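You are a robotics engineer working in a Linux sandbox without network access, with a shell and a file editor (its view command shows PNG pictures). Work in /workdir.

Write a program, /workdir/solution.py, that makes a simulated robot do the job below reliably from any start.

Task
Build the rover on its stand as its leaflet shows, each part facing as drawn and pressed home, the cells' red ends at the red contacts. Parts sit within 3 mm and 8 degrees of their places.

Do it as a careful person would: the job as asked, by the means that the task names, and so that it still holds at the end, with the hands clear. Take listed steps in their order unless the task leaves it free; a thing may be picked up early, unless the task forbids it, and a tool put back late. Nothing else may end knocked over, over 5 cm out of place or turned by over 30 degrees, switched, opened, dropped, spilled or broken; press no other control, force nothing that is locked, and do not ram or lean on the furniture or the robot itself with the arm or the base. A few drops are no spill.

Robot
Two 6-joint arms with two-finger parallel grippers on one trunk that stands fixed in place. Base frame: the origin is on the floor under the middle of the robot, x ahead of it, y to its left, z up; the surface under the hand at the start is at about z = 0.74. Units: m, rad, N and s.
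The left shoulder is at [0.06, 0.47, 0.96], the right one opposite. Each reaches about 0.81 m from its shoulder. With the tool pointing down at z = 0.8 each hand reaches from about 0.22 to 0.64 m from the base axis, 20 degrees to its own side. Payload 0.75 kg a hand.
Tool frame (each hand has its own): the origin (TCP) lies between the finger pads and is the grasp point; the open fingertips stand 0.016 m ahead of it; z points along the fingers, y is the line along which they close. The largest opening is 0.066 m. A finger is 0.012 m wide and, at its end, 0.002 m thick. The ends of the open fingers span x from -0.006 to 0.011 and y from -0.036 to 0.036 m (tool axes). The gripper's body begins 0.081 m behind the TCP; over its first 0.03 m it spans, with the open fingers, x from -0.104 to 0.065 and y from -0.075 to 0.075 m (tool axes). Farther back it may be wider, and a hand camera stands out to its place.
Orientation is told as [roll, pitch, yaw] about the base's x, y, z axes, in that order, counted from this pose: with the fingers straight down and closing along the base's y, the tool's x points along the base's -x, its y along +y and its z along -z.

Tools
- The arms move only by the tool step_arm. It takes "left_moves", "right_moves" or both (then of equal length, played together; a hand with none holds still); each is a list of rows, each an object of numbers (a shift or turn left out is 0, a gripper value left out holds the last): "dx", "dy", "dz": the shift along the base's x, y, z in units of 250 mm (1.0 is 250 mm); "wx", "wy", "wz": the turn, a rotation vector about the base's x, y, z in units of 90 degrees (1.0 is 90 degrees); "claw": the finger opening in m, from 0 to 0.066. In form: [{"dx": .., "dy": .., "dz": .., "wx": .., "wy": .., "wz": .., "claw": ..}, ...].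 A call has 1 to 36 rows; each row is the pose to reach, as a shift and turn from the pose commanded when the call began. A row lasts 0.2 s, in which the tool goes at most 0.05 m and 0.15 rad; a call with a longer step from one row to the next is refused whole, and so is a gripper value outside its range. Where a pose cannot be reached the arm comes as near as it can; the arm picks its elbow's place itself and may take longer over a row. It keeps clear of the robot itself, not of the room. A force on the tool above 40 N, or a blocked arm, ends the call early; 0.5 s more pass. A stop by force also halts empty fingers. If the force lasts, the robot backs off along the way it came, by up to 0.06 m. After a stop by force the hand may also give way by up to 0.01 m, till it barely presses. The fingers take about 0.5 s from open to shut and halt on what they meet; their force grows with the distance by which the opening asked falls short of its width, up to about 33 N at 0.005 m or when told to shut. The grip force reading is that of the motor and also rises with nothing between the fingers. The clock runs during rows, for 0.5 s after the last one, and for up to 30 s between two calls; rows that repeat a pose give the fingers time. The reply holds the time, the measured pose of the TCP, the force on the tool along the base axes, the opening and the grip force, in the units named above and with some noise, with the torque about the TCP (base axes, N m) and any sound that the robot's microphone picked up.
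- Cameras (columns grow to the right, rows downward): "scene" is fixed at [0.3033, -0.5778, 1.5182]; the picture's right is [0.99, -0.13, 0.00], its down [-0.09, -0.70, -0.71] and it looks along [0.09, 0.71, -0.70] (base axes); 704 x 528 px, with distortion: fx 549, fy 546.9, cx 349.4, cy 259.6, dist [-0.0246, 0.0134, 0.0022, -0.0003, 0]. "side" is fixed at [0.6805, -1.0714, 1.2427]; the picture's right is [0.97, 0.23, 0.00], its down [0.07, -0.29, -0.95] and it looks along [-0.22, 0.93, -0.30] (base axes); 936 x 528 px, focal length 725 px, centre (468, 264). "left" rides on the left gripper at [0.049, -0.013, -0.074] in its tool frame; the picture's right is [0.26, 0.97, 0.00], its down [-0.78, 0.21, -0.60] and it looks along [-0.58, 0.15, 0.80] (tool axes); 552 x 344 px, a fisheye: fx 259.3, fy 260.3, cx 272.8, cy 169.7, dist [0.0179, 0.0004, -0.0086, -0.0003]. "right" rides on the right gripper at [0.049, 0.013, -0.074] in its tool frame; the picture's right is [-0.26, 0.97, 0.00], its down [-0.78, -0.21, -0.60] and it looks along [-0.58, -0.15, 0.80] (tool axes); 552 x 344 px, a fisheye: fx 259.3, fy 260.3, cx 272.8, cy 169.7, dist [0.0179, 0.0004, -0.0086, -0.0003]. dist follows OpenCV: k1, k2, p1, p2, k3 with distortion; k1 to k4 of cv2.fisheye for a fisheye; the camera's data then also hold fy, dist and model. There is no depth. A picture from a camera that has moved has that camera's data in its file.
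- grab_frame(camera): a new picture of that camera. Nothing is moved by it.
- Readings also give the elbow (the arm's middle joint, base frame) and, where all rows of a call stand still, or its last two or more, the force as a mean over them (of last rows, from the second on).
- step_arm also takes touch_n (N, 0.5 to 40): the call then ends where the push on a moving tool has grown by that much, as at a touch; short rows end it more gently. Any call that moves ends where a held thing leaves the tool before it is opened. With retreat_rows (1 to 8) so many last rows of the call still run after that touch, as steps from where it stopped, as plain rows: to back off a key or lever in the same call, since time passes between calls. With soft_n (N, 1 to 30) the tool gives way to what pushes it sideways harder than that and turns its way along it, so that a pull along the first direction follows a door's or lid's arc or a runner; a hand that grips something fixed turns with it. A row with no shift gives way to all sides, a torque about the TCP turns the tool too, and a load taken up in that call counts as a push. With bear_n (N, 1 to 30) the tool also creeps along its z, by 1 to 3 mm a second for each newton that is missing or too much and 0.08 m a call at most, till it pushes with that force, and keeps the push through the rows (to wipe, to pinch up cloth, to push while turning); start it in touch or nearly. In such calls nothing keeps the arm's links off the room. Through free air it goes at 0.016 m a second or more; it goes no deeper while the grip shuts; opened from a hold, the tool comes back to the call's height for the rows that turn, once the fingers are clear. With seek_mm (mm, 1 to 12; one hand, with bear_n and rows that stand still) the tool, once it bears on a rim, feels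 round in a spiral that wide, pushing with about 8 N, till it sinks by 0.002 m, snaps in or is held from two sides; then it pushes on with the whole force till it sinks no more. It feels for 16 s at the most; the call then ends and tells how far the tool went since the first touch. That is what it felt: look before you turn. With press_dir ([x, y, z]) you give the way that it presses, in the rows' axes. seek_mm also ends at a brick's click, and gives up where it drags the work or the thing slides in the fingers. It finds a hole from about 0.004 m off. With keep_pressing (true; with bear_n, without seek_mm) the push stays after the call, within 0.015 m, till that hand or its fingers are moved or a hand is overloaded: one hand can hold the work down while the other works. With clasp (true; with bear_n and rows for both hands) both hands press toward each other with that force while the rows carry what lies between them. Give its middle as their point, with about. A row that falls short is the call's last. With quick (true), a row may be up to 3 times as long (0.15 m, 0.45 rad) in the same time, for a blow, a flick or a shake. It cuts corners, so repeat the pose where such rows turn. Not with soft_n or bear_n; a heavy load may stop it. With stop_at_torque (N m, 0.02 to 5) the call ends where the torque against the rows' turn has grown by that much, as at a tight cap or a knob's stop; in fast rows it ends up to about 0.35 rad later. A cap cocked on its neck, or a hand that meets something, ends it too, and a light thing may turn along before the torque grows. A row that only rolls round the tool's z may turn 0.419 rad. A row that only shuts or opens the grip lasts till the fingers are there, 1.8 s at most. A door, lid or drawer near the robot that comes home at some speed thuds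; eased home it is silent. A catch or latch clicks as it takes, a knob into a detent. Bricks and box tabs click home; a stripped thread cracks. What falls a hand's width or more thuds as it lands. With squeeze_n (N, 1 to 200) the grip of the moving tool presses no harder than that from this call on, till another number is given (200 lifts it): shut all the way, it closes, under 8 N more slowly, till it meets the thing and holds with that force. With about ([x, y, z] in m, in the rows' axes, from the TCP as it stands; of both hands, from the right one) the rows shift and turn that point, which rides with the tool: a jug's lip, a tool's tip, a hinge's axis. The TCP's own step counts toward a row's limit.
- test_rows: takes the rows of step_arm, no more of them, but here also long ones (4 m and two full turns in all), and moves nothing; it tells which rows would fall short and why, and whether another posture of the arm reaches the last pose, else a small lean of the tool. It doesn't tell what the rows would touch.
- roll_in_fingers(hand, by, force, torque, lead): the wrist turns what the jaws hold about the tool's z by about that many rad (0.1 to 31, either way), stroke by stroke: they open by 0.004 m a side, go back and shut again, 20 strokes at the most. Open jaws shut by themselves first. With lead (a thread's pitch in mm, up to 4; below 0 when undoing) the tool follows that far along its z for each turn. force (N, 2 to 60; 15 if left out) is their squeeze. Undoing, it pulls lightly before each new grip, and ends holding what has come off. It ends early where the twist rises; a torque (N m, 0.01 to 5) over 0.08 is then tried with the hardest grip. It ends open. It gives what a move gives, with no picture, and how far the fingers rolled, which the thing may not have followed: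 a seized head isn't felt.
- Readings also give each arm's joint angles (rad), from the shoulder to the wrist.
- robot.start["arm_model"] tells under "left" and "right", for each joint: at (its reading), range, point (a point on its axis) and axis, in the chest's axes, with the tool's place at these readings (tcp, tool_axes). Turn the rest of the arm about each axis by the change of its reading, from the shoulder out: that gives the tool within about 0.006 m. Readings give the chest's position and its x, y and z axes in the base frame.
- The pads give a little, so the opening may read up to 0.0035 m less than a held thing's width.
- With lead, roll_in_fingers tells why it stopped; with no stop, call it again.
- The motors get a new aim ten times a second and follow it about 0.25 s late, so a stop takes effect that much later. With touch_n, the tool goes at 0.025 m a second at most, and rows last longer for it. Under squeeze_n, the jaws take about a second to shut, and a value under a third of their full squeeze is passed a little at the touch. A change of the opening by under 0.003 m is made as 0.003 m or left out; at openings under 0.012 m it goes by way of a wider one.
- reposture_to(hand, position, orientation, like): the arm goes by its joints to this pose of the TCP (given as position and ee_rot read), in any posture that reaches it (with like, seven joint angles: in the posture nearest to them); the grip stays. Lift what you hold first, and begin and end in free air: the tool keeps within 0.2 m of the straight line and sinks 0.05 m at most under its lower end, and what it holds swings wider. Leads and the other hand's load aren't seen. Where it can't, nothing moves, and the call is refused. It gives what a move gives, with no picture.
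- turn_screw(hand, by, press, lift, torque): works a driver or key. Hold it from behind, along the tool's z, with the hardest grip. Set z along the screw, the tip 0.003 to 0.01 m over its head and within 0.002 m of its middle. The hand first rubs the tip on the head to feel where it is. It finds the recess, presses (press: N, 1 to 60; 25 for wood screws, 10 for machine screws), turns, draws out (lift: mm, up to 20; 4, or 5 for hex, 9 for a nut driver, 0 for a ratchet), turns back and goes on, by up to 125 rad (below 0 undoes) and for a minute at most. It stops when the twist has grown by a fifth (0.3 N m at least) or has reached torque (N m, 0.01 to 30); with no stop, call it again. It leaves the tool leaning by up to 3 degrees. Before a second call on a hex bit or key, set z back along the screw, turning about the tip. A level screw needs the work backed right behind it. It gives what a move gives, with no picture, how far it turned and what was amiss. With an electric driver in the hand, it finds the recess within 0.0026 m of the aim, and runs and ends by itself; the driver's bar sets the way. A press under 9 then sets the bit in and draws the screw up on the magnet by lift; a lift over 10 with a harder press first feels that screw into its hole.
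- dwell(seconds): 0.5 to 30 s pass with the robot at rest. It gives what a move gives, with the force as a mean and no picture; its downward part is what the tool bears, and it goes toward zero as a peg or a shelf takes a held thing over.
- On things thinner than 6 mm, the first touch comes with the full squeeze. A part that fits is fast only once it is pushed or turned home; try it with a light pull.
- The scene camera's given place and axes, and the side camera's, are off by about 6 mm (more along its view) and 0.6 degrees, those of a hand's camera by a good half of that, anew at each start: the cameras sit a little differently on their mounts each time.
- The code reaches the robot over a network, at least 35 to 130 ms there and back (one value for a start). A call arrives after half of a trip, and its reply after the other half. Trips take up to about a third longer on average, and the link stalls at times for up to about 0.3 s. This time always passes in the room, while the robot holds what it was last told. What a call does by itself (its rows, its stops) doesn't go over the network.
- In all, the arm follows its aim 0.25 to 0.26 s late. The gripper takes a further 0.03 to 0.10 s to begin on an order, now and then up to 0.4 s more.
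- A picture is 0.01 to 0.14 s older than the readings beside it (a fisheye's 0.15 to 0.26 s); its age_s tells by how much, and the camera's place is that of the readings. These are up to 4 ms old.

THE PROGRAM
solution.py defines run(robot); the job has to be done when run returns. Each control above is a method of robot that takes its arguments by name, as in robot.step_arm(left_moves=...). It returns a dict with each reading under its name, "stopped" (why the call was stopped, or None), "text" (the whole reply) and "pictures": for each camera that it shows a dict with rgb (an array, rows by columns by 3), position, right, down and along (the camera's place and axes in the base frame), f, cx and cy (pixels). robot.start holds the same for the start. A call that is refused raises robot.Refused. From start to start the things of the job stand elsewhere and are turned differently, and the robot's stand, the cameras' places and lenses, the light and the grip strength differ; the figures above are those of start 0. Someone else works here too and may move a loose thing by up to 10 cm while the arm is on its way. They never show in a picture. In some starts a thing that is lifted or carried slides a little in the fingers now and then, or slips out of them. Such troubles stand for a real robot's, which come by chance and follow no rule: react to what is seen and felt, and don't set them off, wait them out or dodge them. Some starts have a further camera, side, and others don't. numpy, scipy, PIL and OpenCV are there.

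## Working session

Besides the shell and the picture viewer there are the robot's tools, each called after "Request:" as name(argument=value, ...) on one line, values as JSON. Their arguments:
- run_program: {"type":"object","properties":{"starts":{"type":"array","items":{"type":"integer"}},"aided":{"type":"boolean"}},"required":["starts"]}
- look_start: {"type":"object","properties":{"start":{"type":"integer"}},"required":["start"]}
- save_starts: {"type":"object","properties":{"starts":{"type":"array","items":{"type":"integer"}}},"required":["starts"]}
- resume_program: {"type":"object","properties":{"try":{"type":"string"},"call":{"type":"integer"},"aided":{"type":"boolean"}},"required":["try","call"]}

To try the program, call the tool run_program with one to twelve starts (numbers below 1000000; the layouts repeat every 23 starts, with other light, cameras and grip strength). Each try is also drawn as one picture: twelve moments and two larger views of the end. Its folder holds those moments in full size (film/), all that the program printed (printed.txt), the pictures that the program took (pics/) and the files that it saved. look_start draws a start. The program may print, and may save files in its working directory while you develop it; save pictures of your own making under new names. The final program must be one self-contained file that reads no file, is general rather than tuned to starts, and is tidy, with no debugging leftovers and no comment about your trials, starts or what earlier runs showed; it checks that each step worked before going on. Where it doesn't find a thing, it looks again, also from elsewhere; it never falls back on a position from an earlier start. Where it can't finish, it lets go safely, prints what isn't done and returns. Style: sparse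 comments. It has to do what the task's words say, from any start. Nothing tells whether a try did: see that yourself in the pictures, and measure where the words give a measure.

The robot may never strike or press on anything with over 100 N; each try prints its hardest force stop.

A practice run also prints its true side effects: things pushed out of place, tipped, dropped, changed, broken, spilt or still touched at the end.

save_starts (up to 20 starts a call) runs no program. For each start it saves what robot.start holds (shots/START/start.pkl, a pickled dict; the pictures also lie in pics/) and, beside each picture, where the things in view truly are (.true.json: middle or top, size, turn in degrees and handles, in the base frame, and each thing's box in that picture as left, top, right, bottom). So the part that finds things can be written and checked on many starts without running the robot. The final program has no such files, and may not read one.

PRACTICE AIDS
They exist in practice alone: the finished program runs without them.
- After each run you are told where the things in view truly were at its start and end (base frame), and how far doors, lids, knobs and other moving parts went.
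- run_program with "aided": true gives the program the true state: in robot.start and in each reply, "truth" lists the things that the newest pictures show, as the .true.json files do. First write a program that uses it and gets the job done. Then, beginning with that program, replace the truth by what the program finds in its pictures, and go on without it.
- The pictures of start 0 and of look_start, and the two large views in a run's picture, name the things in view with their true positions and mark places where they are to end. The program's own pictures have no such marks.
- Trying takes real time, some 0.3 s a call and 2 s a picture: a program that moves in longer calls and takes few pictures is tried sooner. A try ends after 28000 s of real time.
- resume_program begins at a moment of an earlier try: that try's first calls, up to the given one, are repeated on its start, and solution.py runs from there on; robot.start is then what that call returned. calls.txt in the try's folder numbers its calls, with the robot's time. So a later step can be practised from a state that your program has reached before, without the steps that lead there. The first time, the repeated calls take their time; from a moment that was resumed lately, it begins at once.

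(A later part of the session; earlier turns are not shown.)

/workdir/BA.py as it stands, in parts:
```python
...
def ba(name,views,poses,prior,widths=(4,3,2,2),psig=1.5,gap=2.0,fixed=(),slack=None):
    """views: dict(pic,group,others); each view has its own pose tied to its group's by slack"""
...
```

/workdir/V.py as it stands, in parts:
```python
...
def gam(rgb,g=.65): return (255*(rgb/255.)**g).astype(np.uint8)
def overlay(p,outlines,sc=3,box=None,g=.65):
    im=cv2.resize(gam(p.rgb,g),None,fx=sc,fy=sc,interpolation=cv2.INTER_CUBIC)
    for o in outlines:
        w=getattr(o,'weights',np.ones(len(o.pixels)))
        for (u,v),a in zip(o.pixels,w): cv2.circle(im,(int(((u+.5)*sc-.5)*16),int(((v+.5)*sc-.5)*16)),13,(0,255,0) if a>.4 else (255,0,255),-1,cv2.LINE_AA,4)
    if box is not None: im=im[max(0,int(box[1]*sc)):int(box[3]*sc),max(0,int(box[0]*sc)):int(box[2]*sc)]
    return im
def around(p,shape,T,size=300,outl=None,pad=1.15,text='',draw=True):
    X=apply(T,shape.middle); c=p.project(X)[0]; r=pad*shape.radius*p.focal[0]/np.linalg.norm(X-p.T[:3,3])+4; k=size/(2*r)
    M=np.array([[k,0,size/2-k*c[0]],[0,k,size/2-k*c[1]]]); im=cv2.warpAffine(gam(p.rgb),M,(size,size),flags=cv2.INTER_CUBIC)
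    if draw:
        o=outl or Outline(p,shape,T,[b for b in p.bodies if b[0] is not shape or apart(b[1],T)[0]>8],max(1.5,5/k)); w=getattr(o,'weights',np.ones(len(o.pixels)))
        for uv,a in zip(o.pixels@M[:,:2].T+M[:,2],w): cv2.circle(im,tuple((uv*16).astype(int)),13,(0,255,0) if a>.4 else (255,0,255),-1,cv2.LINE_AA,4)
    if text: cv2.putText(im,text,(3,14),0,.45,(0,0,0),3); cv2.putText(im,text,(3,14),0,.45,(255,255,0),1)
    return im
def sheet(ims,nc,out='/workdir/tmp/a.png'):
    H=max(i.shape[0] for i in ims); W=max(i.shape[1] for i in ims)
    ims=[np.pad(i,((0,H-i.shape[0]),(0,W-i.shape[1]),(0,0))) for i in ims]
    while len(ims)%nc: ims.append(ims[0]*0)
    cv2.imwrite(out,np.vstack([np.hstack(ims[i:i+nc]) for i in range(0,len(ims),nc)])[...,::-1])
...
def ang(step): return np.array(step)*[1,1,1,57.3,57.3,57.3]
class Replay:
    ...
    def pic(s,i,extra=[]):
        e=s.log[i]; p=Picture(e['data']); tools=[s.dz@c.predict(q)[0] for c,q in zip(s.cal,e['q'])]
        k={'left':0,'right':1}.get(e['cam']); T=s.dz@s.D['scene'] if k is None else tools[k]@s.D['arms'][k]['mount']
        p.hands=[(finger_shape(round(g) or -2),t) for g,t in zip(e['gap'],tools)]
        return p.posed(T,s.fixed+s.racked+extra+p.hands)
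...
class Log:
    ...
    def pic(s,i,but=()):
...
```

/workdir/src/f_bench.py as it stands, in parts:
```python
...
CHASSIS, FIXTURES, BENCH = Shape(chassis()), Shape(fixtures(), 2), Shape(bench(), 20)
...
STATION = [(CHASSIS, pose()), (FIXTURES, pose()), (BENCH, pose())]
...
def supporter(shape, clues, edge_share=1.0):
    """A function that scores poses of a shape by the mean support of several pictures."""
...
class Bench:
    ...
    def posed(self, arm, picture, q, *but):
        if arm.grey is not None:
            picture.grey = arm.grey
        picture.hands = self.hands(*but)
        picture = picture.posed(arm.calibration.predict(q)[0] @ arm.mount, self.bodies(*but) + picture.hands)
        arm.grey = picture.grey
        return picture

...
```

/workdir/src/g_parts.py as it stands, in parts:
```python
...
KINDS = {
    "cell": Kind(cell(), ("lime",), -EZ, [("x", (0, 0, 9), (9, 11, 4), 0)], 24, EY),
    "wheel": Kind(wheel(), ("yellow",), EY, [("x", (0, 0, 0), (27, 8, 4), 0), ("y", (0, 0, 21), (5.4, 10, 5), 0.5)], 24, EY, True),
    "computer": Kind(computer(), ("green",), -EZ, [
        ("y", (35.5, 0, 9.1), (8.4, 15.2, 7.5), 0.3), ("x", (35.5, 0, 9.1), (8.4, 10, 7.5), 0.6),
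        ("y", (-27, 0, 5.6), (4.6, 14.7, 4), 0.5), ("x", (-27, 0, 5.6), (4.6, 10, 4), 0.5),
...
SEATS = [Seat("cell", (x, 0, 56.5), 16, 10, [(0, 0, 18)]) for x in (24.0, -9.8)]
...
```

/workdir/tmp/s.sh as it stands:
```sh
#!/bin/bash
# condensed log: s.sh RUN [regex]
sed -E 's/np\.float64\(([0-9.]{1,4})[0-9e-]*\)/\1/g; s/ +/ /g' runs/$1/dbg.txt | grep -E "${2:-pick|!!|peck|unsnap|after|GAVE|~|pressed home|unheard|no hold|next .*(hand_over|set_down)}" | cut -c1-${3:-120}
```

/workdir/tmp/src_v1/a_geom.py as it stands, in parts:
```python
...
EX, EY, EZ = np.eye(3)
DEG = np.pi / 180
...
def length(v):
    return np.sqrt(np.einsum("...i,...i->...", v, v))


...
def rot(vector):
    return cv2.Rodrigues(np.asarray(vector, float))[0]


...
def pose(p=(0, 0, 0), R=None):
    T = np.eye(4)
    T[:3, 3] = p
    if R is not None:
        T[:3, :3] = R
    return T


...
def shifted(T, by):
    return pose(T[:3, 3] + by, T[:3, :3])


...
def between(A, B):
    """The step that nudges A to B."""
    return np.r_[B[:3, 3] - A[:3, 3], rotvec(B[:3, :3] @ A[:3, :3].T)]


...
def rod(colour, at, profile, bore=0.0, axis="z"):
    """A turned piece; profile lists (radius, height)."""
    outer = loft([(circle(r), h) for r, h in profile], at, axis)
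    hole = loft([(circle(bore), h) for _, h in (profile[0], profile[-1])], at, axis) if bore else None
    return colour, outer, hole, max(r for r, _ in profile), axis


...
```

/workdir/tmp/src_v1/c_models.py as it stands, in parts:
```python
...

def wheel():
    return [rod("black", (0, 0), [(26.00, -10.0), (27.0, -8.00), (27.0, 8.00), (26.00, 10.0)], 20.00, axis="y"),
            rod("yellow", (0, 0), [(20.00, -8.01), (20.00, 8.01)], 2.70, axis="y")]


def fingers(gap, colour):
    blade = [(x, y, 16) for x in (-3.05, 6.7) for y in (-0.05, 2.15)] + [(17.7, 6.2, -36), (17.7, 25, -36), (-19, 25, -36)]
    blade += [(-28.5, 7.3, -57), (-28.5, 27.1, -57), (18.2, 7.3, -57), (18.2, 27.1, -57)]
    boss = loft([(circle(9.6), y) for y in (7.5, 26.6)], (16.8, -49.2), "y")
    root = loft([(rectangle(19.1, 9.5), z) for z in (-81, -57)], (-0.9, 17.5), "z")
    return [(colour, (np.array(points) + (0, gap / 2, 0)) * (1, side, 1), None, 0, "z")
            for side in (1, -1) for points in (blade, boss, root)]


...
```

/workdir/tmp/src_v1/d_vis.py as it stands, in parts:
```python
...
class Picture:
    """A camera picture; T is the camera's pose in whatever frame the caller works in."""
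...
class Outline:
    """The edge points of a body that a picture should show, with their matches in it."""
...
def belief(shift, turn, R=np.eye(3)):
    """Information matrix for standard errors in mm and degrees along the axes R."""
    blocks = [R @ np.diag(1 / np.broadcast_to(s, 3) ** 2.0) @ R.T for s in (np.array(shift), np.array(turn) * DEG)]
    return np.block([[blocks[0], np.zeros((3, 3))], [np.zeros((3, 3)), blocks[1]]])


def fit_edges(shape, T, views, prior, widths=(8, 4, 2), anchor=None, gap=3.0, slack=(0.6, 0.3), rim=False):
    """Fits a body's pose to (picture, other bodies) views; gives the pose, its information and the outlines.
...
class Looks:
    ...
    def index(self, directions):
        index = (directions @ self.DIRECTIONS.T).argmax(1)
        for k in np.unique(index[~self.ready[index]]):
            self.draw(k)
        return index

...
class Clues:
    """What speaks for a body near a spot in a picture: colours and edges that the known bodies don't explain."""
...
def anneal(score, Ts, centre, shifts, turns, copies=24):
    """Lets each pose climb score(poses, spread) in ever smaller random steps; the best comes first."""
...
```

```bash
cd /workdir && cat src/d_vis.py
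```

```text
# ---------------------------------------------------------------- pictures

class Picture:
    """A camera picture; T is the camera's pose in whatever frame the caller works in."""

    def __init__(self, data):
        self.rgb = data["rgb"]
        self.focal = np.array([data["f"], data.get("fy", data["f"])])
        self.centre = np.array([data["cx"], data["cy"]])
        self.dist = np.array(data.get("dist", np.zeros(5)), float)
        self.fisheye = data.get("model") == "fisheye"
        u, _, v = np.linalg.svd(np.array([data["right"], data["down"], data["along"]]).T)
        self.T = pose(np.array(data["position"]) * 1000, u @ v)
        self.size = np.array(self.rgb.shape[1::-1])
        self.smooth = cv2.GaussianBlur(self.rgb.astype(np.float32), (0, 0), 0.6)
        self.grey = np.array([125, 120, 125], np.float32)
        self.bodies, self.hands, self.layers = [], [], {}

    def posed(self, T, bodies):
        """The same picture with its camera's pose and the bodies known to be in it."""
        other = copy.copy(self)
        for cached in ("backdrop", "clues"):
            vars(other).pop(cached, None)
        other.T, other.bodies = T, bodies
        if T is not self.T:
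            other.layers = {}
            other.balance()
        return other

    def balance(self):
        """Takes the white balance from where the mat should show."""
        points = np.array([(x, y, 0) for x in range(-180, 401, 20) for y in range(-380, 381, 20)], float)
        points = points[self.inside(self.project(points), 10)]
        colour = cast(self.bodies, self.T[:3, 3], unit(points - self.T[:3, 3]))[1]
        points = points[colour == COLOUR_NAMES.index("mat")]
        if len(points) >= 25:
            self.grey = np.median(sample(self.smooth, self.project(points)), 0)

    def backdrop(self):
        """Depth and colour of the known bodies at each pixel."""
        u, v = np.meshgrid(*(np.arange(0.5, n, 2) for n in self.size))
        pixels, rays = np.c_[u.ravel(), v.ravel()], None
        depth, colour = np.where(self.inside(pixels, 1), np.float32(5000), 0), np.full(u.size, -1, np.int8)
        for shape, T in self.bodies:
            if (shape, T.tobytes()) not in self.layers:
                rays = self.rays(pixels) if rays is None else rays
                d, c, _, body = cast([(shape, T)], self.T[:3, 3], rays)
                self.layers[shape, T.tobytes()] = np.flatnonzero(body == 0), d[body == 0].astype(np.float32), c[body == 0].astype(np.int8)
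            index, d, c = self.layers[shape, T.tobytes()]
            nearer = d < depth[index]
            depth[index[nearer]], colour[index[nearer]] = d[nearer], c[nearer]
        return [x.reshape(u.shape).repeat(2, 0).repeat(2, 1)[:self.size[1], :self.size[0]] for x in (depth, colour)]

    def clues(self):
        return Clues(self, self.T[:3, 3] + self.T[:3, 2], 1000)

    def hint(self, colours):
        """Where the picture shows these colours, or without any, edges, that nothing known explains."""
        known = cv2.erode((self.backdrop[1] >= 0).astype(np.uint8), np.ones((7, 7))) > 0
        if colours:
            return np.max([self.clues.favour(COLOUR_NAMES.index(c)) for c in colours], 0).clip(0) * known
        edges = np.linalg.norm(cv2.GaussianBlur(self.clues.edges, (0, 0), 1.5), axis=2)
        plain = (self.clues.favour(COLOUR_NAMES.index("grey")) > -0.7) & known
        return cv2.GaussianBlur((edges - 0.15).clip(0) * plain, (0, 0), 3)

    def tones(self, rgb):
        """Brightness and two hue coordinates, measured against the mat."""
        x = rgb / self.grey
        mean = x.mean(-1)
        return np.stack([np.log(mean + 0.12), (x[..., 0] - x[..., 1]) / (mean + 0.25),
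                         ((x[..., 0] + x[..., 1]) / 2 - x[..., 2]) / (mean + 0.25)], -1)

    def project(self, points):
        x, y, z = ((np.atleast_2d(points) - self.T[:3, 3]) @ self.T[:3, :3]).T
        d = self.dist
        if self.fisheye:
            r = np.maximum(np.hypot(x, y), 1e-9)
            a = np.minimum(np.arctan2(r, z), 1.6)
            s = a * (1 + a * a * (d[0] + a * a * (d[1] + a * a * (d[2] + a * a * d[3])))) / r
            s = np.where(a < 1.3, s, 3 / r)
            return np.c_[x * s, y * s] * self.focal + self.centre
        x, y = np.clip(np.array([x, y]) / np.maximum(z, 1e-3), -1.5, 1.5)
        r2 = x * x + y * y
        s = 1 + r2 * (d[0] + r2 * (d[1] + r2 * d[4]))
        return np.c_[x * s + 2 * d[2] * x * y + d[3] * (r2 + 2 * x * x),
                     y * s + 2 * d[3] * x * y + d[2] * (r2 + 2 * y * y)] * self.focal + self.centre

    def rays(self, pixels):
        x, y = ((np.atleast_2d(pixels) - self.centre) / self.focal).T
        d = self.dist
        if self.fisheye:
            r = np.maximum(np.hypot(x, y), 1e-9)
            a = r
            for _ in range(5):
                a = r / (1 + a * a * (d[0] + a * a * (d[1] + a * a * (d[2] + a * a * d[3]))))
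            return np.c_[x * np.sin(a) / r, y * np.sin(a) / r, np.cos(a)] @ self.T[:3, :3].T
        u, v = x, y
        for _ in range(5):
            r2 = u * u + v * v
            s = 1 + r2 * (d[0] + r2 * (d[1] + r2 * d[4]))
            u, v = ((x - 2 * d[2] * u * v - d[3] * (r2 + 2 * u * u)) / s,
                    (y - 2 * d[3] * u * v - d[2] * (r2 + 2 * v * v)) / s)
        return unit(np.c_[u, v, np.ones_like(u)]) @ self.T[:3, :3].T

    def inside(self, pixels, margin=3):
        ok = ((pixels >= margin) & (pixels <= self.size - 1 - margin)).all(-1)
        if self.fisheye:
            ok &= np.linalg.norm(pixels - self.centre, axis=-1) < 0.485 * self.size[0] - margin
        return ok

    def on_plane(self, pixels, z):
        rays = self.rays(pixels)
        return self.T[:3, 3] + rays * ((z - self.T[2, 3]) / np.minimum(rays[:, 2], -1e-3))[:, None]


def likeness(tones, colours):
    """How well each row of tones suits that row's colour, from 0 to 1."""
    z = (tones - TONE_MEANS[colours][:, None]) @ TONE_SCALES[colours]
    return 1 / (1 + ((z * z) @ (1 / 9, 1 / 14, 1 / 24)) ** 2)


def density(tones, colour):
    z = (tones - TONE_MEANS[colour].astype(np.float32)) @ TONE_SCALES[colour].astype(np.float32)
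    x = 1 / (1 + np.einsum("...i,...i->...", z, z) / 5)
    return (x * x) ** 2 * np.float32(np.linalg.det(TONE_SCALES[colour]))


def sample(image, pixels):
    flat = pixels.reshape(-1, 2).astype(np.float32)
    padded = np.resize(flat, (len(flat) // 512 + 1, 512, 2))
    values = cv2.remap(image, padded, None, cv2.INTER_LINEAR, borderMode=cv2.BORDER_REPLICATE)
    return values.reshape(-1, *image.shape[2:])[:len(flat)].reshape(*pixels.shape[:-1], *image.shape[2:])


class Outline:
    """The edge points of a body that a picture should show, with their matches in it."""

    def __init__(self, picture, shape, T, others=(), gap=3.0):
        self.picture = picture
        eye = picture.T[:3, 3]
        local = shape.points - apply(inv(T), eye)
        facing = (shape.normals * local[:, None]).sum(2) < 0
        reach = np.linalg.norm(local, axis=1)
        index = np.flatnonzero((shape.sharp | (facing[:, 0] != facing[:, 1]))
                               & (shape.lot * gap < shape.spacing * picture.focal[0] / reach))
        X = apply(T, shape.points[index])
        pixels = picture.project(X)
        along = picture.project(X + 0.1 * shape.tangents[index] @ T[:3, :3].T) - pixels
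        keep = picture.inside(pixels) & (np.linalg.norm(along, axis=1) * reach[index] > 0.03 * picture.focal[0])
        index, pixels, across = index[keep], pixels[keep], unit(along[keep])[:, ::-1] * (1, -1)
        probes = pixels + np.array([-0.12, 0.12, -1.8, 1.8])[:, None, None] * across
        hits = cast([(shape, T), *others], eye, picture.rays(probes.reshape(-1, 2)))
        depth, colour, normal, body = (h.reshape(4, len(index), *h.shape[1:]) for h in hits)
        depth = np.minimum(depth, 1e5)
        step = np.abs(depth[0] - depth[1]) > 1.5 + reach[index] * 0.005
        keep = ((np.abs(depth[:2].min(0) - reach[index]) < 0.5 + reach[index] * 0.006)
                & ((colour[0] != colour[1]) | step | ((normal[0] * normal[1]).sum(1) < 0.75))
                & ~(colour == COLOUR_NAMES.index("blind")).any(0))
        clean = [(colour[k] == colour[k + 2]) & (((normal[k] * normal[k + 2]).sum(1) > 0.5) | (body[k] < 0)) for k in (0, 1)]
        self.index, self.pixels, self.across = index[keep], pixels[keep], across[keep]
        self.points = shape.points[self.index]
        self.sides = colour[:2, keep].T
        self.upward = normal[:2, keep, 2].T
        self.clean = (clean[0] & clean[1])[keep]

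    def match(self, width):
        """Looks across each edge point for the likeliest colour steps."""
        pace = 0.5 if width <= 4 else 1.0
        offsets = np.arange(-width - 3, width + 3.01, pace)
        grid = self.pixels[:, None] + offsets[None, :, None] * self.across[:, None]
        along = (self.across[:, ::-1] * (1, -1))[:, None]
        profile = sum(sample(self.picture.smooth, grid + k * along) for k in (-1.2, 0, 1.2)) / 3
        k = int(1 / pace)
        slope = np.zeros_like(profile)
        slope[:, k:-k] = profile[:, 2 * k:] - profile[:, :-2 * k]
        size = np.linalg.norm(slope, axis=2)
        before, after = np.roll(size, 1, 1), np.roll(size, -1, 1)
        peak = (size > before) & (size >= after) & (np.abs(offsets) <= width)
        fine = offsets + pace * 0.5 * (before - after) / np.minimum(before + after - 2 * size, -1e-6)
        score = peak * self.plausible(profile, size, 2 * k)
        best = np.argsort(-score, 1)[:, :5]
        self.offsets, self.scores = np.take_along_axis(fine, best, 1), np.take_along_axis(score, best, 1)
        self.offsets[self.scores <= 0] = 0
        self.scores *= np.where(self.clean, 1, 0.3)[:, None]
        return self

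    def plausible(self, profile, size, k):
        tones = self.picture.tones(profile)
        near, far = np.roll(tones, k, 1), np.roll(tones, -k, 1)
        a, b = self.sides.T
        fits = []
        for own, other, here in ((a, b, near), (b, a, far)):
            known = likeness(here, own)
            rival = likeness(here, other)
            fits.append(np.where((own < 0)[:, None], 0.8 - 0.7 * rival, known / np.maximum(known + 0.5 * rival * (own != other)[:, None], 0.7)))
        return fits[0] * fits[1] * np.where(a == b, 0.4, 1.5)[:, None] * size ** 2 / (size ** 2 + 12 ** 2)

    def linear(self, T):
        """Where the points lie across their edges at pose T, and how that changes with a nudge."""
        X = apply(T, self.points)
        pixels = self.picture.project(X)
        gradient = np.stack([((self.picture.project(X + 0.01 * e) - pixels) * self.across).sum(1) * 100
                             for e in (EX, EY, EZ)], 1)
        return ((pixels - self.pixels) * self.across).sum(1), np.c_[gradient, np.cross(X - T[:3, 3], gradient)]

    def assign(self, now, sigma):
        """Weight and residual of each point, its matches weighed by how near they lie."""
        gaps = self.offsets - now[:, None]
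        w = self.scores * np.exp(-0.5 * (gaps / sigma) ** 2)
        total = w.sum(1)
        return total / (total + 0.15), (w * gaps).sum(1) / (total + 1e-9)


def belief(shift, turn, R=np.eye(3)):
    """Information matrix for standard errors in mm and degrees along the axes R."""
    blocks = [R @ np.diag(1 / np.broadcast_to(s, 3) ** 2.0) @ R.T for s in (np.array(shift), np.array(turn) * DEG)]
    return np.block([[blocks[0], np.zeros((3, 3))], [np.zeros((3, 3)), blocks[1]]])


def fit_edges(shape, T, views, prior, widths=(8, 4, 2), anchor=None, gap=3.0, slack=(0.6, 0.3), rim=False):
    """Fits a body's pose to (picture, other bodies) views; gives the pose, its information and the outlines.

    slack is how far the views may disagree, in mm and degrees; with rim only clear silhouette edges count."""
    anchor = T if anchor is None else anchor
    slack = belief(*slack) if len(views) > 1 else belief(0.02, 0.01)
    own = [T] * len(views)
    for width in widths:
        outlines = [Outline(p, shape, A, others, gap).match(width) for (p, others), A in zip(views, own)]
        for o in outlines if rim else ():
            o.scores *= (o.sides[:, :1] != o.sides[:, 1:]) * (o.scores > 0.3)
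        lines = [o.linear(A) for o, A in zip(outlines, own)]
        offsets, steps = [between(T, A) for A in own], [np.zeros(6)] * len(views)
        held = prior @ between(T, anchor)
        for sigma in np.geomspace(width * 0.6, max(width * 0.15, 0.45), 8):
            info, pull, terms = np.zeros((6, 6)), held, []
            for outline, (now, J), offset, step in zip(outlines, lines, offsets, steps):
                w, r = outline.assign(now + J @ step, sigma)
                w = w / (1.0 + sigma ** 2)
                H = (J.T * w) @ J
                b, G = J.T @ (w * r) + H @ step, np.linalg.inv(H + slack)
                info, pull = info + slack @ G @ H, pull + slack @ G @ (b + H @ offset)
                terms.append((G, b - slack @ offset))
            common = np.linalg.solve(info + prior, pull)
            steps = [G @ (b + slack @ common) for G, b in terms]
        T, own = nudged(T, common), [nudged(A, step) for A, step in zip(own, steps)]
        for outline, (now, J), step in zip(outlines, lines, steps):
            outline.weights, outline.residuals = outline.assign(now + J @ step, 0.7)
    return T, (info + info.T) / 2, outlines


# ---------------------------------------------------------------- pose search

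def sphere_points(n):
    z, a = 1 - (np.arange(n) + 0.5) * 2 / n, np.arange(n) * 2.399963
    return np.c_[np.sqrt(1 - z * z) * np.cos(a), np.sqrt(1 - z * z) * np.sin(a), z]


class Looks:
    """Samples of a shape's faces and edges as they show from each of many directions."""

    DIRECTIONS, FACES, EDGES = sphere_points(200), 80, 60

    def __init__(self, shape):
        n = len(self.DIRECTIONS)
        self.shape, self.ready = shape, np.zeros(n, bool)
        self.points = np.zeros((n, self.FACES + 2 * self.EDGES, 3), np.float32)
        self.colours, self.area, self.length = np.zeros((n, self.FACES), int), np.zeros(n), np.zeros(n)
        self.usual_area, self.usual_length = 1.5 * shape.half @ np.roll(shape.half, 1), 5 * shape.half.sum()

    def index(self, directions):
        index = (directions @ self.DIRECTIONS.T).argmax(1)
        for k in np.unique(index[~self.ready[index]]):
            self.draw(k)
        return index

    def draw(self, k):
        shape, R = self.shape, swing(EZ, self.DIRECTIONS[k])
        eye = shape.middle + R[:, 2] * (120 + 3 * shape.radius)
        flat = (shape.vertices - shape.middle) @ R[:, :2]
        low, size = flat.min(0), np.ptp(flat, axis=0)
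        lattice = (np.arange(600)[:, None] * (0.754878, 0.569840)) % 1
        rays = unit(shape.middle + (low + lattice * size) @ R[:, :2].T - eye)
        depth, which, _ = shape.cast(eye, rays)
        hit = np.flatnonzero(which >= 0)
        faces = np.resize(hit, self.FACES)
        to = shape.points - eye
        facing = (shape.normals * to[:, None]).sum(2) < 0
        weight = np.where(facing[:, 0] != facing[:, 1], 1, 0.5 * (shape.sharp & facing[:, 0]))
        weight = weight * np.linalg.norm(np.cross(shape.tangents, R[:, 2]), axis=1)
        edges = np.flatnonzero(shape.lot < weight)
        edges = edges[shape.cast(eye, unit(to[edges]))[0] > np.linalg.norm(to[edges], axis=1) - 0.5]
        self.area[k], self.length[k] = size.prod() * len(hit) / 600, len(edges) * shape.spacing
        edges = edges[np.linspace(0, len(edges) - 1, self.EDGES).astype(int)]
        self.points[k] = np.vstack([eye + rays[faces] * depth[faces, None], shape.points[edges],
                                    shape.points[edges] + 0.5 * shape.tangents[edges]])
        self.colours[k], self.ready[k] = shape.colours[which[faces]], True


class Clues:
    """What speaks for a body near a spot in a picture: colours and edges that the known bodies don't explain."""

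    def __init__(self, picture, spot, radius):
        self.picture, self.maps = picture, {}
        self.scale = picture.focal[0] / np.linalg.norm(spot - picture.T[:3, 3])
        centre, half = picture.project(spot)[0], 1.3 * radius * self.scale + 8
        self.low = np.clip(centre - half, 0, picture.size - 8).astype(int)
        self.high = np.clip(centre + half, self.low + 8, picture.size).astype(int)
        window = np.s_[self.low[1]:self.high[1], self.low[0]:self.high[0]]
        self.depth, known = (x[window] for x in picture.backdrop)
        self.rgb = picture.smooth[window]
        self.tones = picture.tones(self.rgb)
        self.usual = 0.02
        for colour, name in enumerate(COLOUR_NAMES):
            here = cv2.blur((known == colour).astype(np.float32), (5, 5))
            self.usual = self.usual + (np.minimum(2 * here, 1) * 0.6 + (0.1 if name == "mat" else 0.01)) * density(self.tones, colour)
        gx, gy = (cv2.Sobel(self.rgb, -1, *d, scale=1 / 8) for d in ((1, 0), (0, 1)))
        xx, yy, xy = (gx * gx).sum(2), (gy * gy).sum(2), (gx * gy).sum(2)
        floor = 6 + 6 * np.percentile(xx + yy, 35)
        drawn = cv2.morphologyEx(known.astype(np.uint8), cv2.MORPH_GRADIENT, np.ones((5, 5))) > 0
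        self.edges = np.stack([yy - xx, -2 * xy], -1) * (np.where(drawn, np.float32(0.3), 1) / (xx + yy + floor))[..., None]

    def favour(self, colour):
        p = density(self.tones, colour)
        return (p - self.usual) / (p + self.usual)

    def blurred(self, colours, blur):
        if (colours, blur) not in self.maps:
            maps = np.dstack([self.favour(c) for c in colours] + [self.edges * np.float32(np.hypot(1, blur / 2))])
            self.maps[colours, blur] = cv2.GaussianBlur(maps, (0, 0), blur)
        return self.maps[colours, blur]

    def scores(self, looks, Ts, spread):
        """Colour and edge support for each pose, about 1 at best; spread is the poses' error in mm."""
        colours = np.unique(looks.shape.colours)
        maps = self.blurred(tuple(colours), 2.0 ** np.clip(np.round(np.log2(0.5 * spread * self.scale)), -1, 3))
        eye, R, p = self.picture.T[:3, 3], Ts[:, :3, :3], Ts[:, :3, 3]
        index = looks.index(np.einsum("hji,hj->hi", R, eye - p) - looks.shape.middle)
        points = looks.points[index] @ R.transpose(0, 2, 1) + p[:, None]
        pixels = self.picture.project(points.reshape(-1, 3)).reshape(len(Ts), -1, 2) - self.low
        n, m = looks.FACES, looks.FACES + looks.EDGES
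        at = np.clip(pixels[:, :m] + 0.5, 0, self.high - self.low - 1)
        u, v = at.astype(int).transpose(2, 0, 1)
        shown = (length(at - pixels[:, :m]) < 2) & (self.depth[v, u] > length(points[:, :m] - eye) - 3 - spread)
        faces = maps[v[:, :n], u[:, :n], np.searchsorted(colours, looks.colours[index])]
        dx, dy = unit(pixels[:, m:] - pixels[:, n:m]).transpose(2, 0, 1)
        edges = maps[v[:, n:], u[:, n:], -2] * (dx * dx - dy * dy) + maps[v[:, n:], u[:, n:], -1] * 2 * dx * dy
        return ((faces * shown[:, :n]).mean(1) * looks.area[index] / looks.usual_area,
                ((edges - 0.15) * shown[:, n:]).mean(1) * looks.length[index] / looks.usual_length)


def jittered(Ts, centre, shift, turn, copies):
    """Copies of each pose, moved at random about a point of the body; the first copy stays."""
    size = RANDOM.uniform(0.3, 1, (len(Ts), copies, 2, 1)) * (RANDOM.random((len(Ts), copies, 2, 1)) < 0.8)
    size[:, 0] = 0
    steps = RANDOM.normal(size=(len(Ts), copies, 2, 3)) * size
    R = Rotation.from_rotvec((steps[:, :, 1] * turn).reshape(-1, 3)).as_matrix().reshape(len(Ts), copies, 3, 3) @ Ts[:, None, :3, :3]
    return poses((Ts[:, :3, :3] @ centre + Ts[:, :3, 3])[:, None] + steps[:, :, 0] * shift - R @ centre, R)


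def anneal(score, Ts, centre, shifts, turns, copies=24):
    """Lets each pose climb score(poses, spread) in ever smaller random steps; the best comes first."""
    for shift, turn in zip(shifts, turns):
        tried = jittered(Ts, centre, shift, turn * DEG, copies)
        scores = score(tried.reshape(-1, 4, 4), np.max(shift)).reshape(len(Ts), copies)
        Ts = tried[np.arange(len(Ts)), scores.argmax(1)]
    order = np.argsort(-scores.max(1))
    return Ts[order], scores.max(1)[order]
```

```bash
cd /workdir && cat BA.py | head -70; OMP_NUM_THREADS=1 python - <<'E'
exec(open('/workdir/V.py').read())
ims=[]
for run,ps in (('014_start6',(168,165,172,183)),('014_start6',(186,187,188,189))):
    L=Log(run)
    for i in ps:
        p=L.pic(i); ms=[m for m in L.matches if m['pic']==i]
        if ms: im=around(p,KINDS['wheel'].shape,ms[-1]['found'],380,pad=1.1,text='%s p%d'%(run,i),draw=True)
        else:
            w=[T for n,T,h,g,s in L.pics[i]['parts'] if n=='wheel' and not s and T is not None]; print(i,[x[:3,3] for x in w])
            im=cv2.resize(gam(p.rgb),(380,237))
        ims.append(im)
sheet(ims,4)
E
tmp/s.sh 014_start6 "." | awk '$1>1417 && $1<1500' | cut -c1-150
```

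```text
exec(open('/workdir/V.py').read())
MODELS='/workdir/src/c_models.py'
def fsource(name):
    s=open(MODELS).read(); m=re.search(r'def %s\(.*?(?=\n\n\n|\Z)'%name,s,re.S); return m.group(0)
LIT=r'(?<![\d.])(\d+\.\d\d)(?![\d])'
def parametric(name):
    src=fsource(name); keys=list(dict.fromkeys(re.findall(LIT,src)))
    g=dict(globals()); exec(re.sub(LIT,lambda m:f'P["{m.group(1)}"]',src).replace(f'def {name}(',f'def f(P'),g)
    return g['f'],{k:float(k) for k in keys}
def write_back(name,P):
    s=open(MODELS).read(); src=fsource(name); used={}; 
    for k,v in P.items():
        while '%.2f'%v in used.values(): v+=.01
        used[k]='%.2f'%v
    open(MODELS,'w').write(s.replace(src,re.sub(LIT,lambda m:used[m.group(1)],src)))
def verts(solids): return np.vstack([p for _,o,h,*_ in solids for p in (o,h) if p is not None])
def ba(name,views,poses,prior,widths=(4,3,2,2),psig=1.5,gap=2.0,fixed=(),slack=None):
    """views: dict(pic,group,others); each view has its own pose tied to its group's by slack"""
    build,P=parametric(name); free=[k for k in P if k not in fixed]; P0=dict(P); A0=dict(poses); n=len(free); G=list(poses)
    N=n+6*len(G)+6*len(views); slack=belief(.5,.25) if slack is None else slack
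    for v in views: v['T']=poses[v['group']]
    for width in widths:
        so=build(P); V=verts(so); dV=np.array([(verts(build({**P,k:P[k]+1e-4}))-V)*1e4 for k in free]).reshape(n,len(V),3); S=Shape(so,.7); lines=[]
        for j,v in enumerate(views):
            T=v['T']; o=Outline(v['pic'],S,T,v['others'],gap); v['o']=o
            if not len(o.index): continue
            o.match(width); now,J=o.linear(T)
            e=S.ends[o.index]; sh=S.share[o.index]; dX=(dV[:,e[:,0]]*(1-sh)+dV[:,e[:,1]]*sh)@T[:3,:3].T
            g=n+6*len(G)+6*j; lines.append((o,now,np.c_[(dX*J[None,:,:3]).sum(2).T,J],np.r_[np.arange(n),np.arange(g,g+6)]))
        Pi=np.zeros((N,N)); b0=np.zeros(N); Pi[:n,:n]=np.eye(n)/psig**2; b0[:n]=np.array([P0[k]-P[k] for k in free])/psig**2
        for i,g in enumerate(G): s=slice(n+6*i,n+6*i+6); Pi[s,s]+=prior; b0[s]+=prior@between(poses[g],A0[g])
        for j,v in enumerate(views):
            i=G.index(v['group']); s=slice(n+6*i,n+6*i+6); g=n+6*len(G)+6*j; t=slice(g,g+6); d=between(poses[v['group']],v['T'])
            Pi[s,s]+=slack; Pi[t,t]+=slack; Pi[s,t]-=slack; Pi[t,s]-=slack; b0[s]+=slack@d; b0[t]-=slack@d
        x=np.zeros(N)
        for sigma in np.geomspace(width*.6,max(width*.15,.4),8):
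            H=Pi.copy(); b=b0-Pi@x
            for o,now,J,c in lines:
                w,r=o.assign(now+J@x[c],sigma); w=w/(1+sigma**2); H[np.ix_(c,c)]+=(J.T*w)@J; b[c]+=J.T@(w*r)
            x=x+np.linalg.solve(H,b)
        for i,k in enumerate(free): P[k]+=x[i]
        for i,g in enumerate(G): poses[g]=nudged(poses[g],x[n+6*i:n+6*i+6])
        for j,v in enumerate(views): g=n+6*len(G)+6*j; v['T']=nudged(v['T'],x[g:g+6])
        for o,now,J,c in lines: o.weights,o.residuals=o.assign(now+J@x[c],.7)
    w=np.concatenate([l[0].weights for l in lines]); r=np.concatenate([l[0].residuals for l in lines]); sd=np.sqrt(np.diag(np.linalg.inv(H)))
    print(name,'w %.2f rms %.2f'%(w.mean(),np.sqrt((w*r*r).sum()/w.sum())),' '.join(f'{k}>{P[k]:.2f}'+('?' if s>.25 else '') for k,s in zip(free,sd)))
    return P,Shape(build(P),.7)
RUNS={}
def replay(run):
    if run not in RUNS: RUNS[run]=Replay(run)
    return RUNS[run]
def part_views(name):
    views=[];poses={}
    for k,(n,run,idx,T) in enumerate(pickle.load(open('/workdir/tmp/fits.pkl','rb'))):
        if n!=name: continue
        poses[k]=T
        for i in idx: p=replay(run).pic(i); views.append(dict(pic=p,group=k,others=p.bodies))
    return views,poses
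187 [array([ 92.2, 263. ,  31. ]), array([ 92.2, 309. ,  31. ])]
188 [array([ 92.2, 263. ,  31. ]), array([ 92.2, 309. ,  31. ])]
1428 c1019 p188 examine wheel [1.1] [] (2.24, 0.01)
1428 c1019 p188 pick wheel left total 0.9 value 0.4 sweeps 0 (0, 0) 54.0 [-0.5 -0.9 -0.1] [0. 0. 0.]
1437 c1022 p189 !! the wheel isn't where it was seen
1459 c1033 p194 examine wheel [1.1] [] (0.73, 0.01)
1459 c1033 p194 pick wheel left total 0.9 value 0.4 sweeps 0 (0, 0) 54.0 [ 0. -0.9 -0.5] [0. 0. 0.]
1467 c1036 p195 !! the wheel isn't where it was seen
1486 c1046 p200 examine wheel [1.2] [] (1.03, 0.02)
1486 c1046 p200 pick wheel left total 0.9 value 0.4 sweeps 0 (0, 0) 54.0 [-0.5 0.9 -0.1] [0. 0. 0.]
1494 c1049 p201 !! the wheel isn't where it was seen
```

View /workdir/tmp/a.png

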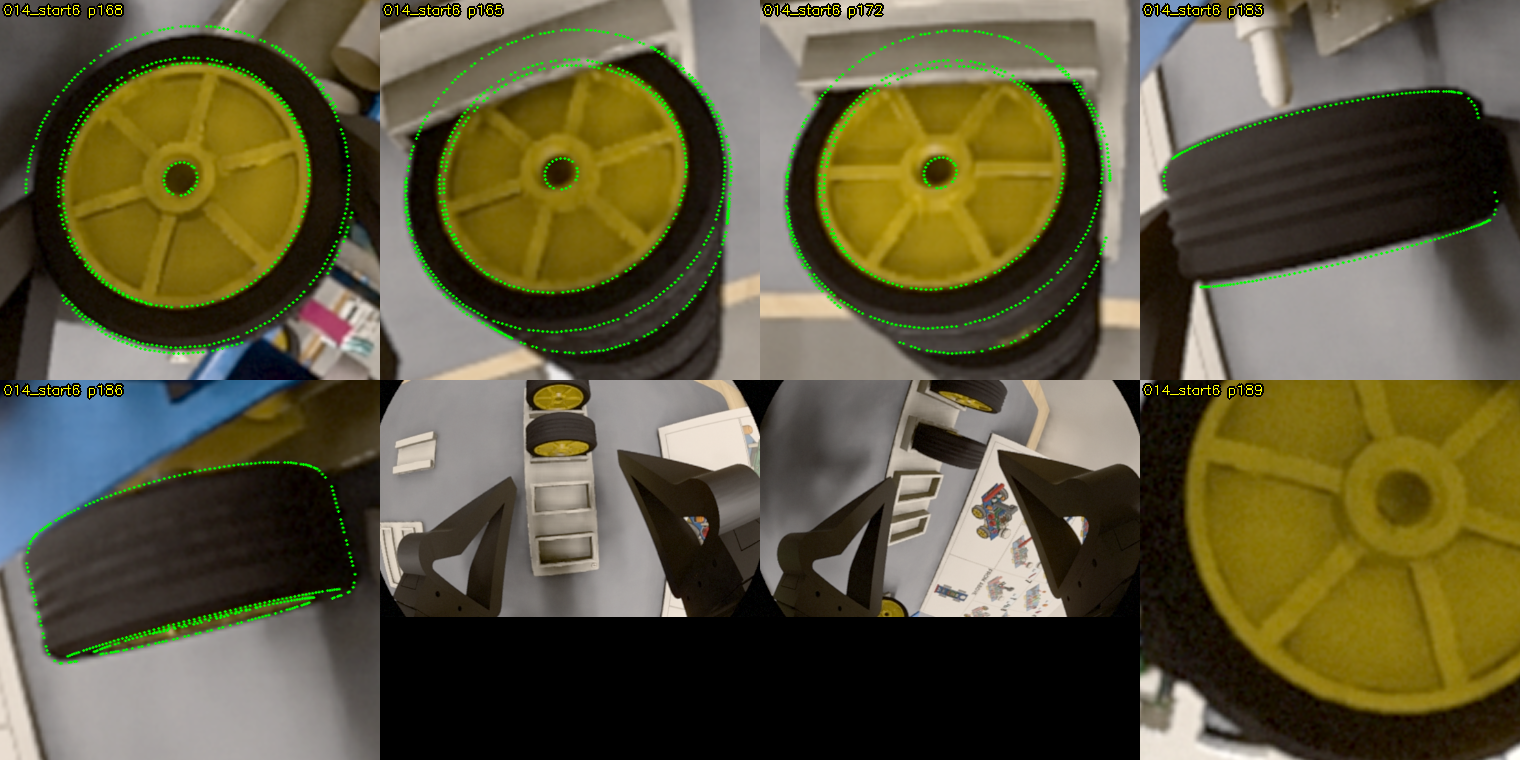

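```bash
cd /workdir && python - <<'E'
import re
s=open('src/c_models.py').read()
a=s.index('def wheel():'); b=s.index('def fingers(')
s=s[:a]+'''def wheel():
    return [rod("black", (0, 0), [(25.00, -10.0), (27.0, -7.50), (27.0, 7.50), (25.00, 10.0)], 19.50, axis="y"),
            rod("yellow", (0, 0), [(19.50, -9.80), (19.50, 9.80)], 2.70, axis="y")]


'''+s[b:]
open('src/c_models.py','w').write(s)
E
sed -n '/^def rod/,/^class Shape/p' src/a_geom.py; cat > tmp/baw.py <<'E'
exec(open('/workdir/BA.py').read())
views=[];poses_={}
for run in ('014_start0','014_start4','014_start6','014_start13'):
    L=Log(run)
    for m in L.matches:
        if m['name']!='wheel' or m['score']<.8: continue
        i=m['pic']; e=L.pics[i]; T=m['found']
        known=[pose((92.2,171+46*k,31)) for k in range(4)]+[e['rover']@s.T for s in SEATS[-4:]]
        K=min(known,key=lambda K:length(K[:3,3]-T[:3,3]))
        held=any(n=='wheel' and h for n,_,h,_,_ in e['parts'])
        if length(K[:3,3]-T[:3,3])>7 or held: continue
        p=L.pic(i); others=[b for b in p.bodies if not (b[0] is KINDS['wheel'].shape and length(b[1][:3,3]-T[:3,3])<12)]
        g=(run,tuple(K[:3,3].round())); poses_[g]=K; views.append(dict(pic=p,group=g,others=others))
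        for j in (i-1,i-2):
            if K[1,3]>100: p=L.pic(j); views.append(dict(pic=p,group=g,others=[b for b in p.bodies if not (b[0] is KINDS['wheel'].shape and length(b[1][:3,3]-T[:3,3])<12)]))
print(len(views),len(poses_))
A=dict(poses_)
P,S=ba('wheel',views,poses_,belief(.8,1),widths=(8,6,4,3,2,2),slack=belief(1,.4))
for g in poses_: print(g,ang(between(A[g],poses_[g])))
sheet([around(v['pic'],S,v['T'],250,v['o']) for v in views[:24]],6)
E
OMP_NUM_THREADS=1 python tmp/baw.py
```

```text
def rod(colour, at, profile, bore=0.0, axis="z"):
    """A turned piece; profile lists (radius, height)."""
    outer = loft([(circle(r), h) for r, h in profile], at, axis)
    hole = loft([(circle(bore), h) for _, h in (profile[0], profile[-1])], at, axis) if bore else None
    return colour, outer, hole, max(r for r, _ in profile), axis


def hull(points):
    """Planes of the convex hull, and its edges as (vertex, vertex, plane, plane)."""
    h = ConvexHull(points)
    planes, face = np.unique(np.round(h.equations, 4) + 0.0, axis=0, return_inverse=True)
    face = face.ravel()
    edges = [(*np.delete(h.simplices[i], k), face[i], face[j])
             for i in range(len(face)) for k, j in enumerate(h.neighbors[i])
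             if i < j and planes[face[i], :3] @ planes[face[j], :3] < 0.9999]
    return planes, np.array(edges)


class Shape:
41 21
wheel w 0.53 rms 0.42 25.00>24.54 7.50>8.06 19.50>20.63 9.80>8.85 2.70>2.76
('014_start0', (np.float64(92.0), np.float64(171.0), np.float64(31.0))) [-0.23 -0.84  1.87 -0.31 -0.12 -0.1 ]
('014_start0', (np.float64(59.0), np.float64(-57.0), np.float64(41.0))) [-0.65 -0.18  0.76 -0.76 -0.03 -0.14]
('014_start0', (np.float64(92.0), np.float64(217.0), np.float64(31.0))) [-0.52 -0.96  1.56 -0.45 -0.19 -0.31]
('014_start0', (np.float64(-45.0), np.float64(-57.0), np.float64(41.0))) [-0.39  0.    0.09 -0.28 -0.   -0.6 ]
('014_start0', (np.float64(92.0), np.float64(263.0), np.float64(31.0))) [-0.67 -1.58  1.45  0.02  0.03  0.43]
('014_start0', (np.float64(-45.0), np.float64(57.0), np.float64(41.0))) [-0.04  0.92  0.15 -0.95  0.1   0.05]
('014_start4', (np.float64(92.0), np.float64(171.0), np.float64(31.0))) [-0.56 -0.1   1.23  0.36 -0.12 -0.4 ]
('014_start4', (np.float64(59.0), np.float64(-57.0), np.float64(41.0))) [-0.34 -1.03  0.1   0.56  0.03 -0.12]
('014_start4', (np.float64(92.0), np.float64(217.0), np.float64(31.0))) [ 0.24 -0.84  1.69  0.06 -0.03  0.  ]
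('014_start4', (np.float64(-45.0), np.float64(-57.0), np.float64(41.0))) [ 0.25 -0.72  0.11  0.62  0.06  0.07]
('014_start4', (np.float64(60.0), np.float64(57.0), np.float64(41.0))) [ 0.1   0.95  0.14 -0.08  0.05 -0.1 ]
('014_start4', (np.float64(92.0), np.float64(309.0), np.float64(31.0))) [-0.15 -0.57  1.26 -0.5  -0.4  -0.  ]
('014_start4', (np.float64(-44.0), np.float64(57.0), np.float64(41.0))) [-0.03  0.96  0.16 -0.33  0.02 -0.12]
('014_start6', (np.float64(92.0), np.float64(171.0), np.float64(31.0))) [-0.51 -0.95  0.36 -0.56 -0.33 -0.9 ]
('014_start6', (np.float64(59.0), np.float64(-57.0), np.float64(41.0))) [ 0.14 -0.96  0.29 -0.31  0.02  0.45]
('014_start6', (np.float64(92.0), np.float64(217.0), np.float64(31.0))) [ 0.03 -1.65  1.05 -0.67  0.26 -0.16]
('014_start6', (np.float64(-45.0), np.float64(-57.0), np.float64(41.0))) [ 0.25 -0.97  0.19  0.08 -0.05 -1.09]
('014_start6', (np.float64(58.0), np.float64(57.0), np.float64(41.0))) [ 0.01  0.19  0.32  0.36 -0.06  0.2 ]
('014_start13', (np.float64(92.0), np.float64(171.0), np.float64(31.0))) [-0.87 -0.52  1.78  0.15 -0.12 -0.24]
('014_start13', (np.float64(58.0), np.float64(-57.0), np.float64(41.0))) [-0.43 -1.05  0.24  0.18  0.08 -0.18]
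('014_start13', (np.float64(92.0), np.float64(217.0), np.float64(31.0))) [-0.5  -0.46  1.55  0.71  0.29 -0.21]
```

View /workdir/tmp/a.png

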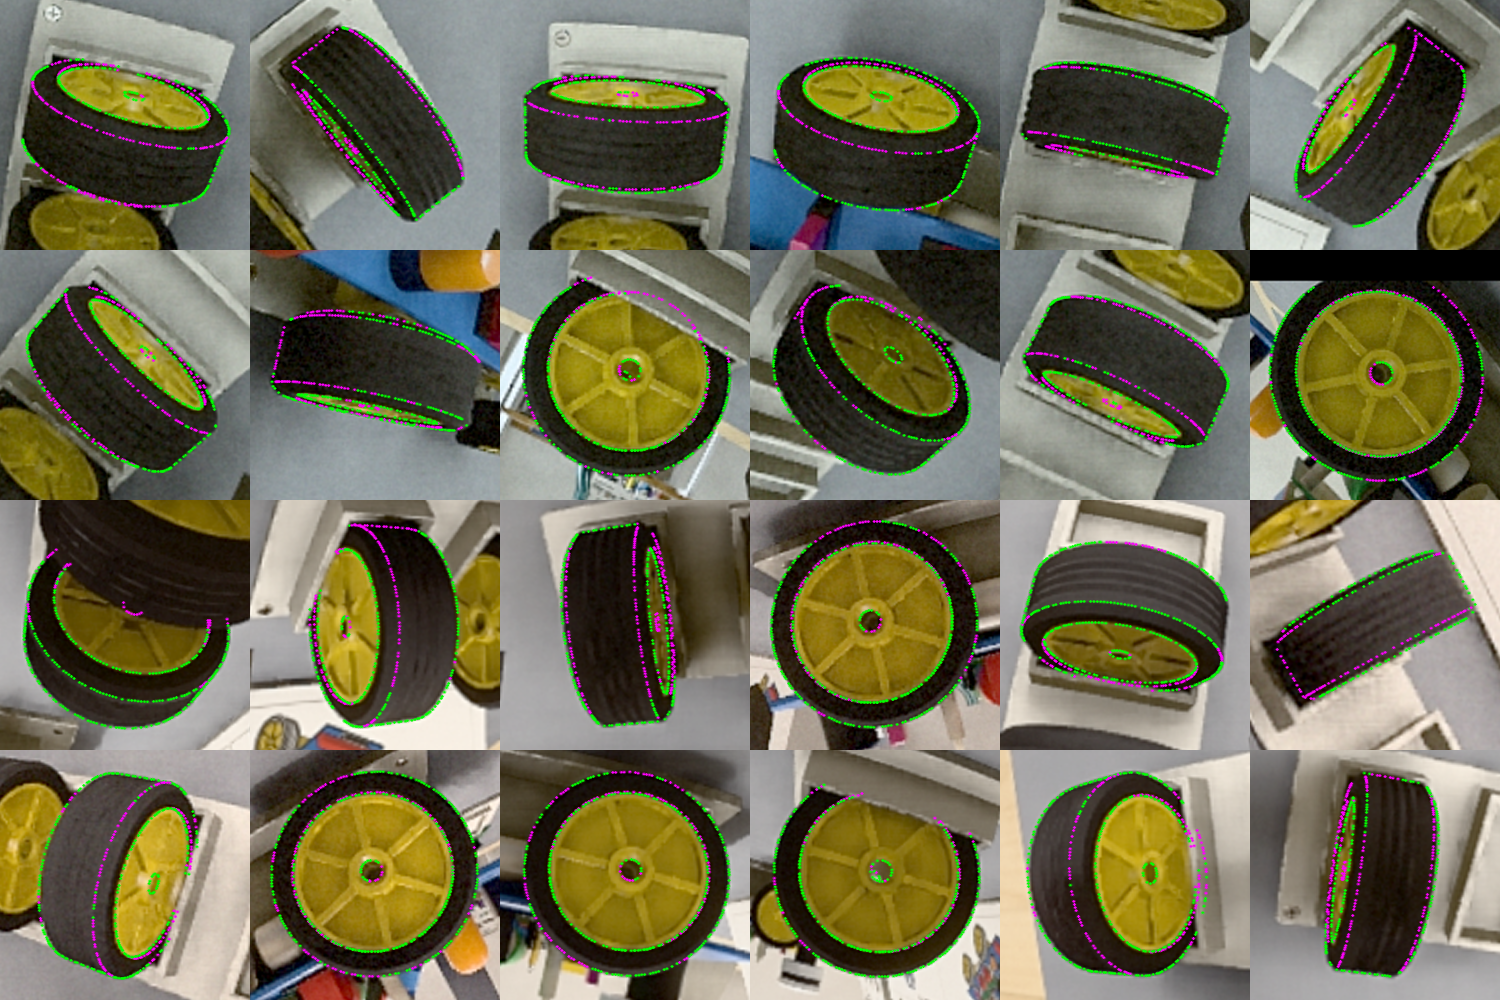

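```bash
cd /workdir && python - <<'E'
s=open('src/c_models.py').read()
a=s.index('def wheel():'); b=s.index('def fingers(')
s=s[:a]+'''def wheel():
    return [rod("black", (0, 0), [(24.50, -10.00), (27.00, -8.00), (27.00, 8.00), (24.50, 10.00)], 20.60, axis="y"),
            rod("yellow", (0, 0), [(20.60, -9.20), (20.60, 9.20)], 5.70, axis="y"),
            rod("yellow", (0, 0), [(5.70, -9.90), (5.70, 9.90)], 2.75, axis="y")]


'''+s[b:]
open('src/c_models.py','w').write(s)
E
sed -i "s/^for g in poses_: print.*/d=np.array([ang(between(A[g],poses_[g])) for g in poses_]); k=np.array([g[1][1] for g in poses_]); print(d[k>100].mean(0),d[(k>0)\&(k<100)].mean(0),d[k<0].mean(0))/" tmp/baw.py; OMP_NUM_THREADS=1 python tmp/baw.py
```

```text
41 21
wheel w 0.51 rms 0.35 24.50>26.27 10.00>9.64 27.00>27.77 8.00>8.00 20.60>21.09 9.20>8.89 5.70>5.90 9.90>10.09 2.75>4.04
[-0.26 -0.71  0.26 -0.   -0.07 -0.05] [ 0.01 -0.04  0.01 -0.15  0.03 -0.02] [-0.09 -0.03 -0.1   0.13  0.   -0.24]
```

```bash
cd /workdir && python - <<'E'
s=open('src/c_models.py').read()
a=s.index('def wheel():'); b=s.index('def fingers(')
s=s[:a]+'''def wheel():
    return [rod("black", (0, 0), [(26.2, -9.7), (27.7, -8.0), (27.7, 8.0), (26.2, 9.7)], 21.1, axis="y"),
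            rod("yellow", (0, 0), [(21.1, -8.9), (21.1, 8.9)], 5.9, axis="y"),
            rod("yellow", (0, 0), [(5.9, -10.0), (5.9, 10.0)], 3.9, axis="y")]


'''+s[b:]
open('src/c_models.py','w').write(s)
E
OMP_NUM_THREADS=1 python - <<'E'
exec(open('/workdir/V.py').read())
L=Log('014_start9'); e=L.pics[0]; p=Picture(dict(e['data'],rgb=cv2.imdecode(e['jpg'],1)))
print(p.T, L.c)
q=p.posed(shifted(p.T,-L.c),STATION)
o=Outline(q,CHASSIS,pose(),[],3)
sheet([overlay(q,[o],1.5)],1)
picture = p.posed(shifted(p.T, (-450, 0, -740)), [(BENCH, pose())])
score = supporter(CHASSIS, [Clues(picture, np.zeros(3), 600)])
Ts = np.array([pose((x, y, 0), rot(EZ * yaw * DEG)) for x in range(-120, 121, 15) for y in range(-300, 301, 15) for yaw in (-15, 0, 15)])
s=score(Ts,16); k=np.argsort(-s)[:6]; print(Ts[k,:3,3],s[k]); Ts=Ts[k]
Ts, scores = anneal(score, Ts, CHASSIS.middle, np.outer([12, 8, 5, 3, 2], (1, 1, 0.3)), np.outer([6, 4, 2, 1, 1], EZ)); print(Ts[:,:3,3],scores)
T, _, (outline,) = fit_edges(CHASSIS, Ts[0], [(picture, [])], belief(10, (0.6, 0.6, 3)), (4, 3, 2), gap=2); print(T,outline.weights.mean(),picture.grey)
E
```

```text
[[   0.87   -0.28    0.4   168.  ]
 [  -0.49   -0.5     0.71 -705.2 ]
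 [  -0.     -0.82   -0.57 1387.1 ]
 [   0.      0.      0.      1.  ]] [462. -21. 740.]
[[ -15. -240.    0.]
 [ -30.    0.    0.]
 [  90. -210.    0.]
 [ 120. -105.    0.]
 [ 120. -120.    0.]
 [   0. -240.    0.]] [-0.25 -0.27 -0.27 -0.27 -0.29 -0.29]
[[ 126.65 -109.41   -2.48]
 [ 124.41 -114.78    1.53]
 [  -9.81 -238.83    1.1 ]
 [ -36.01   -1.33    1.49]
 [ -10.33 -237.01    0.45]
 [  93.7  -212.74    0.21]] [-0.08 -0.09 -0.25 -0.27 -0.27 -0.35]
[[   1.     -0.03   -0.    126.26]
 [   0.03    1.     -0.   -114.3 ]
 [   0.      0.      1.      1.91]
 [   0.      0.      0.      1.  ]] 0.08114732694162677 [65.63 66.39 64.56]
```

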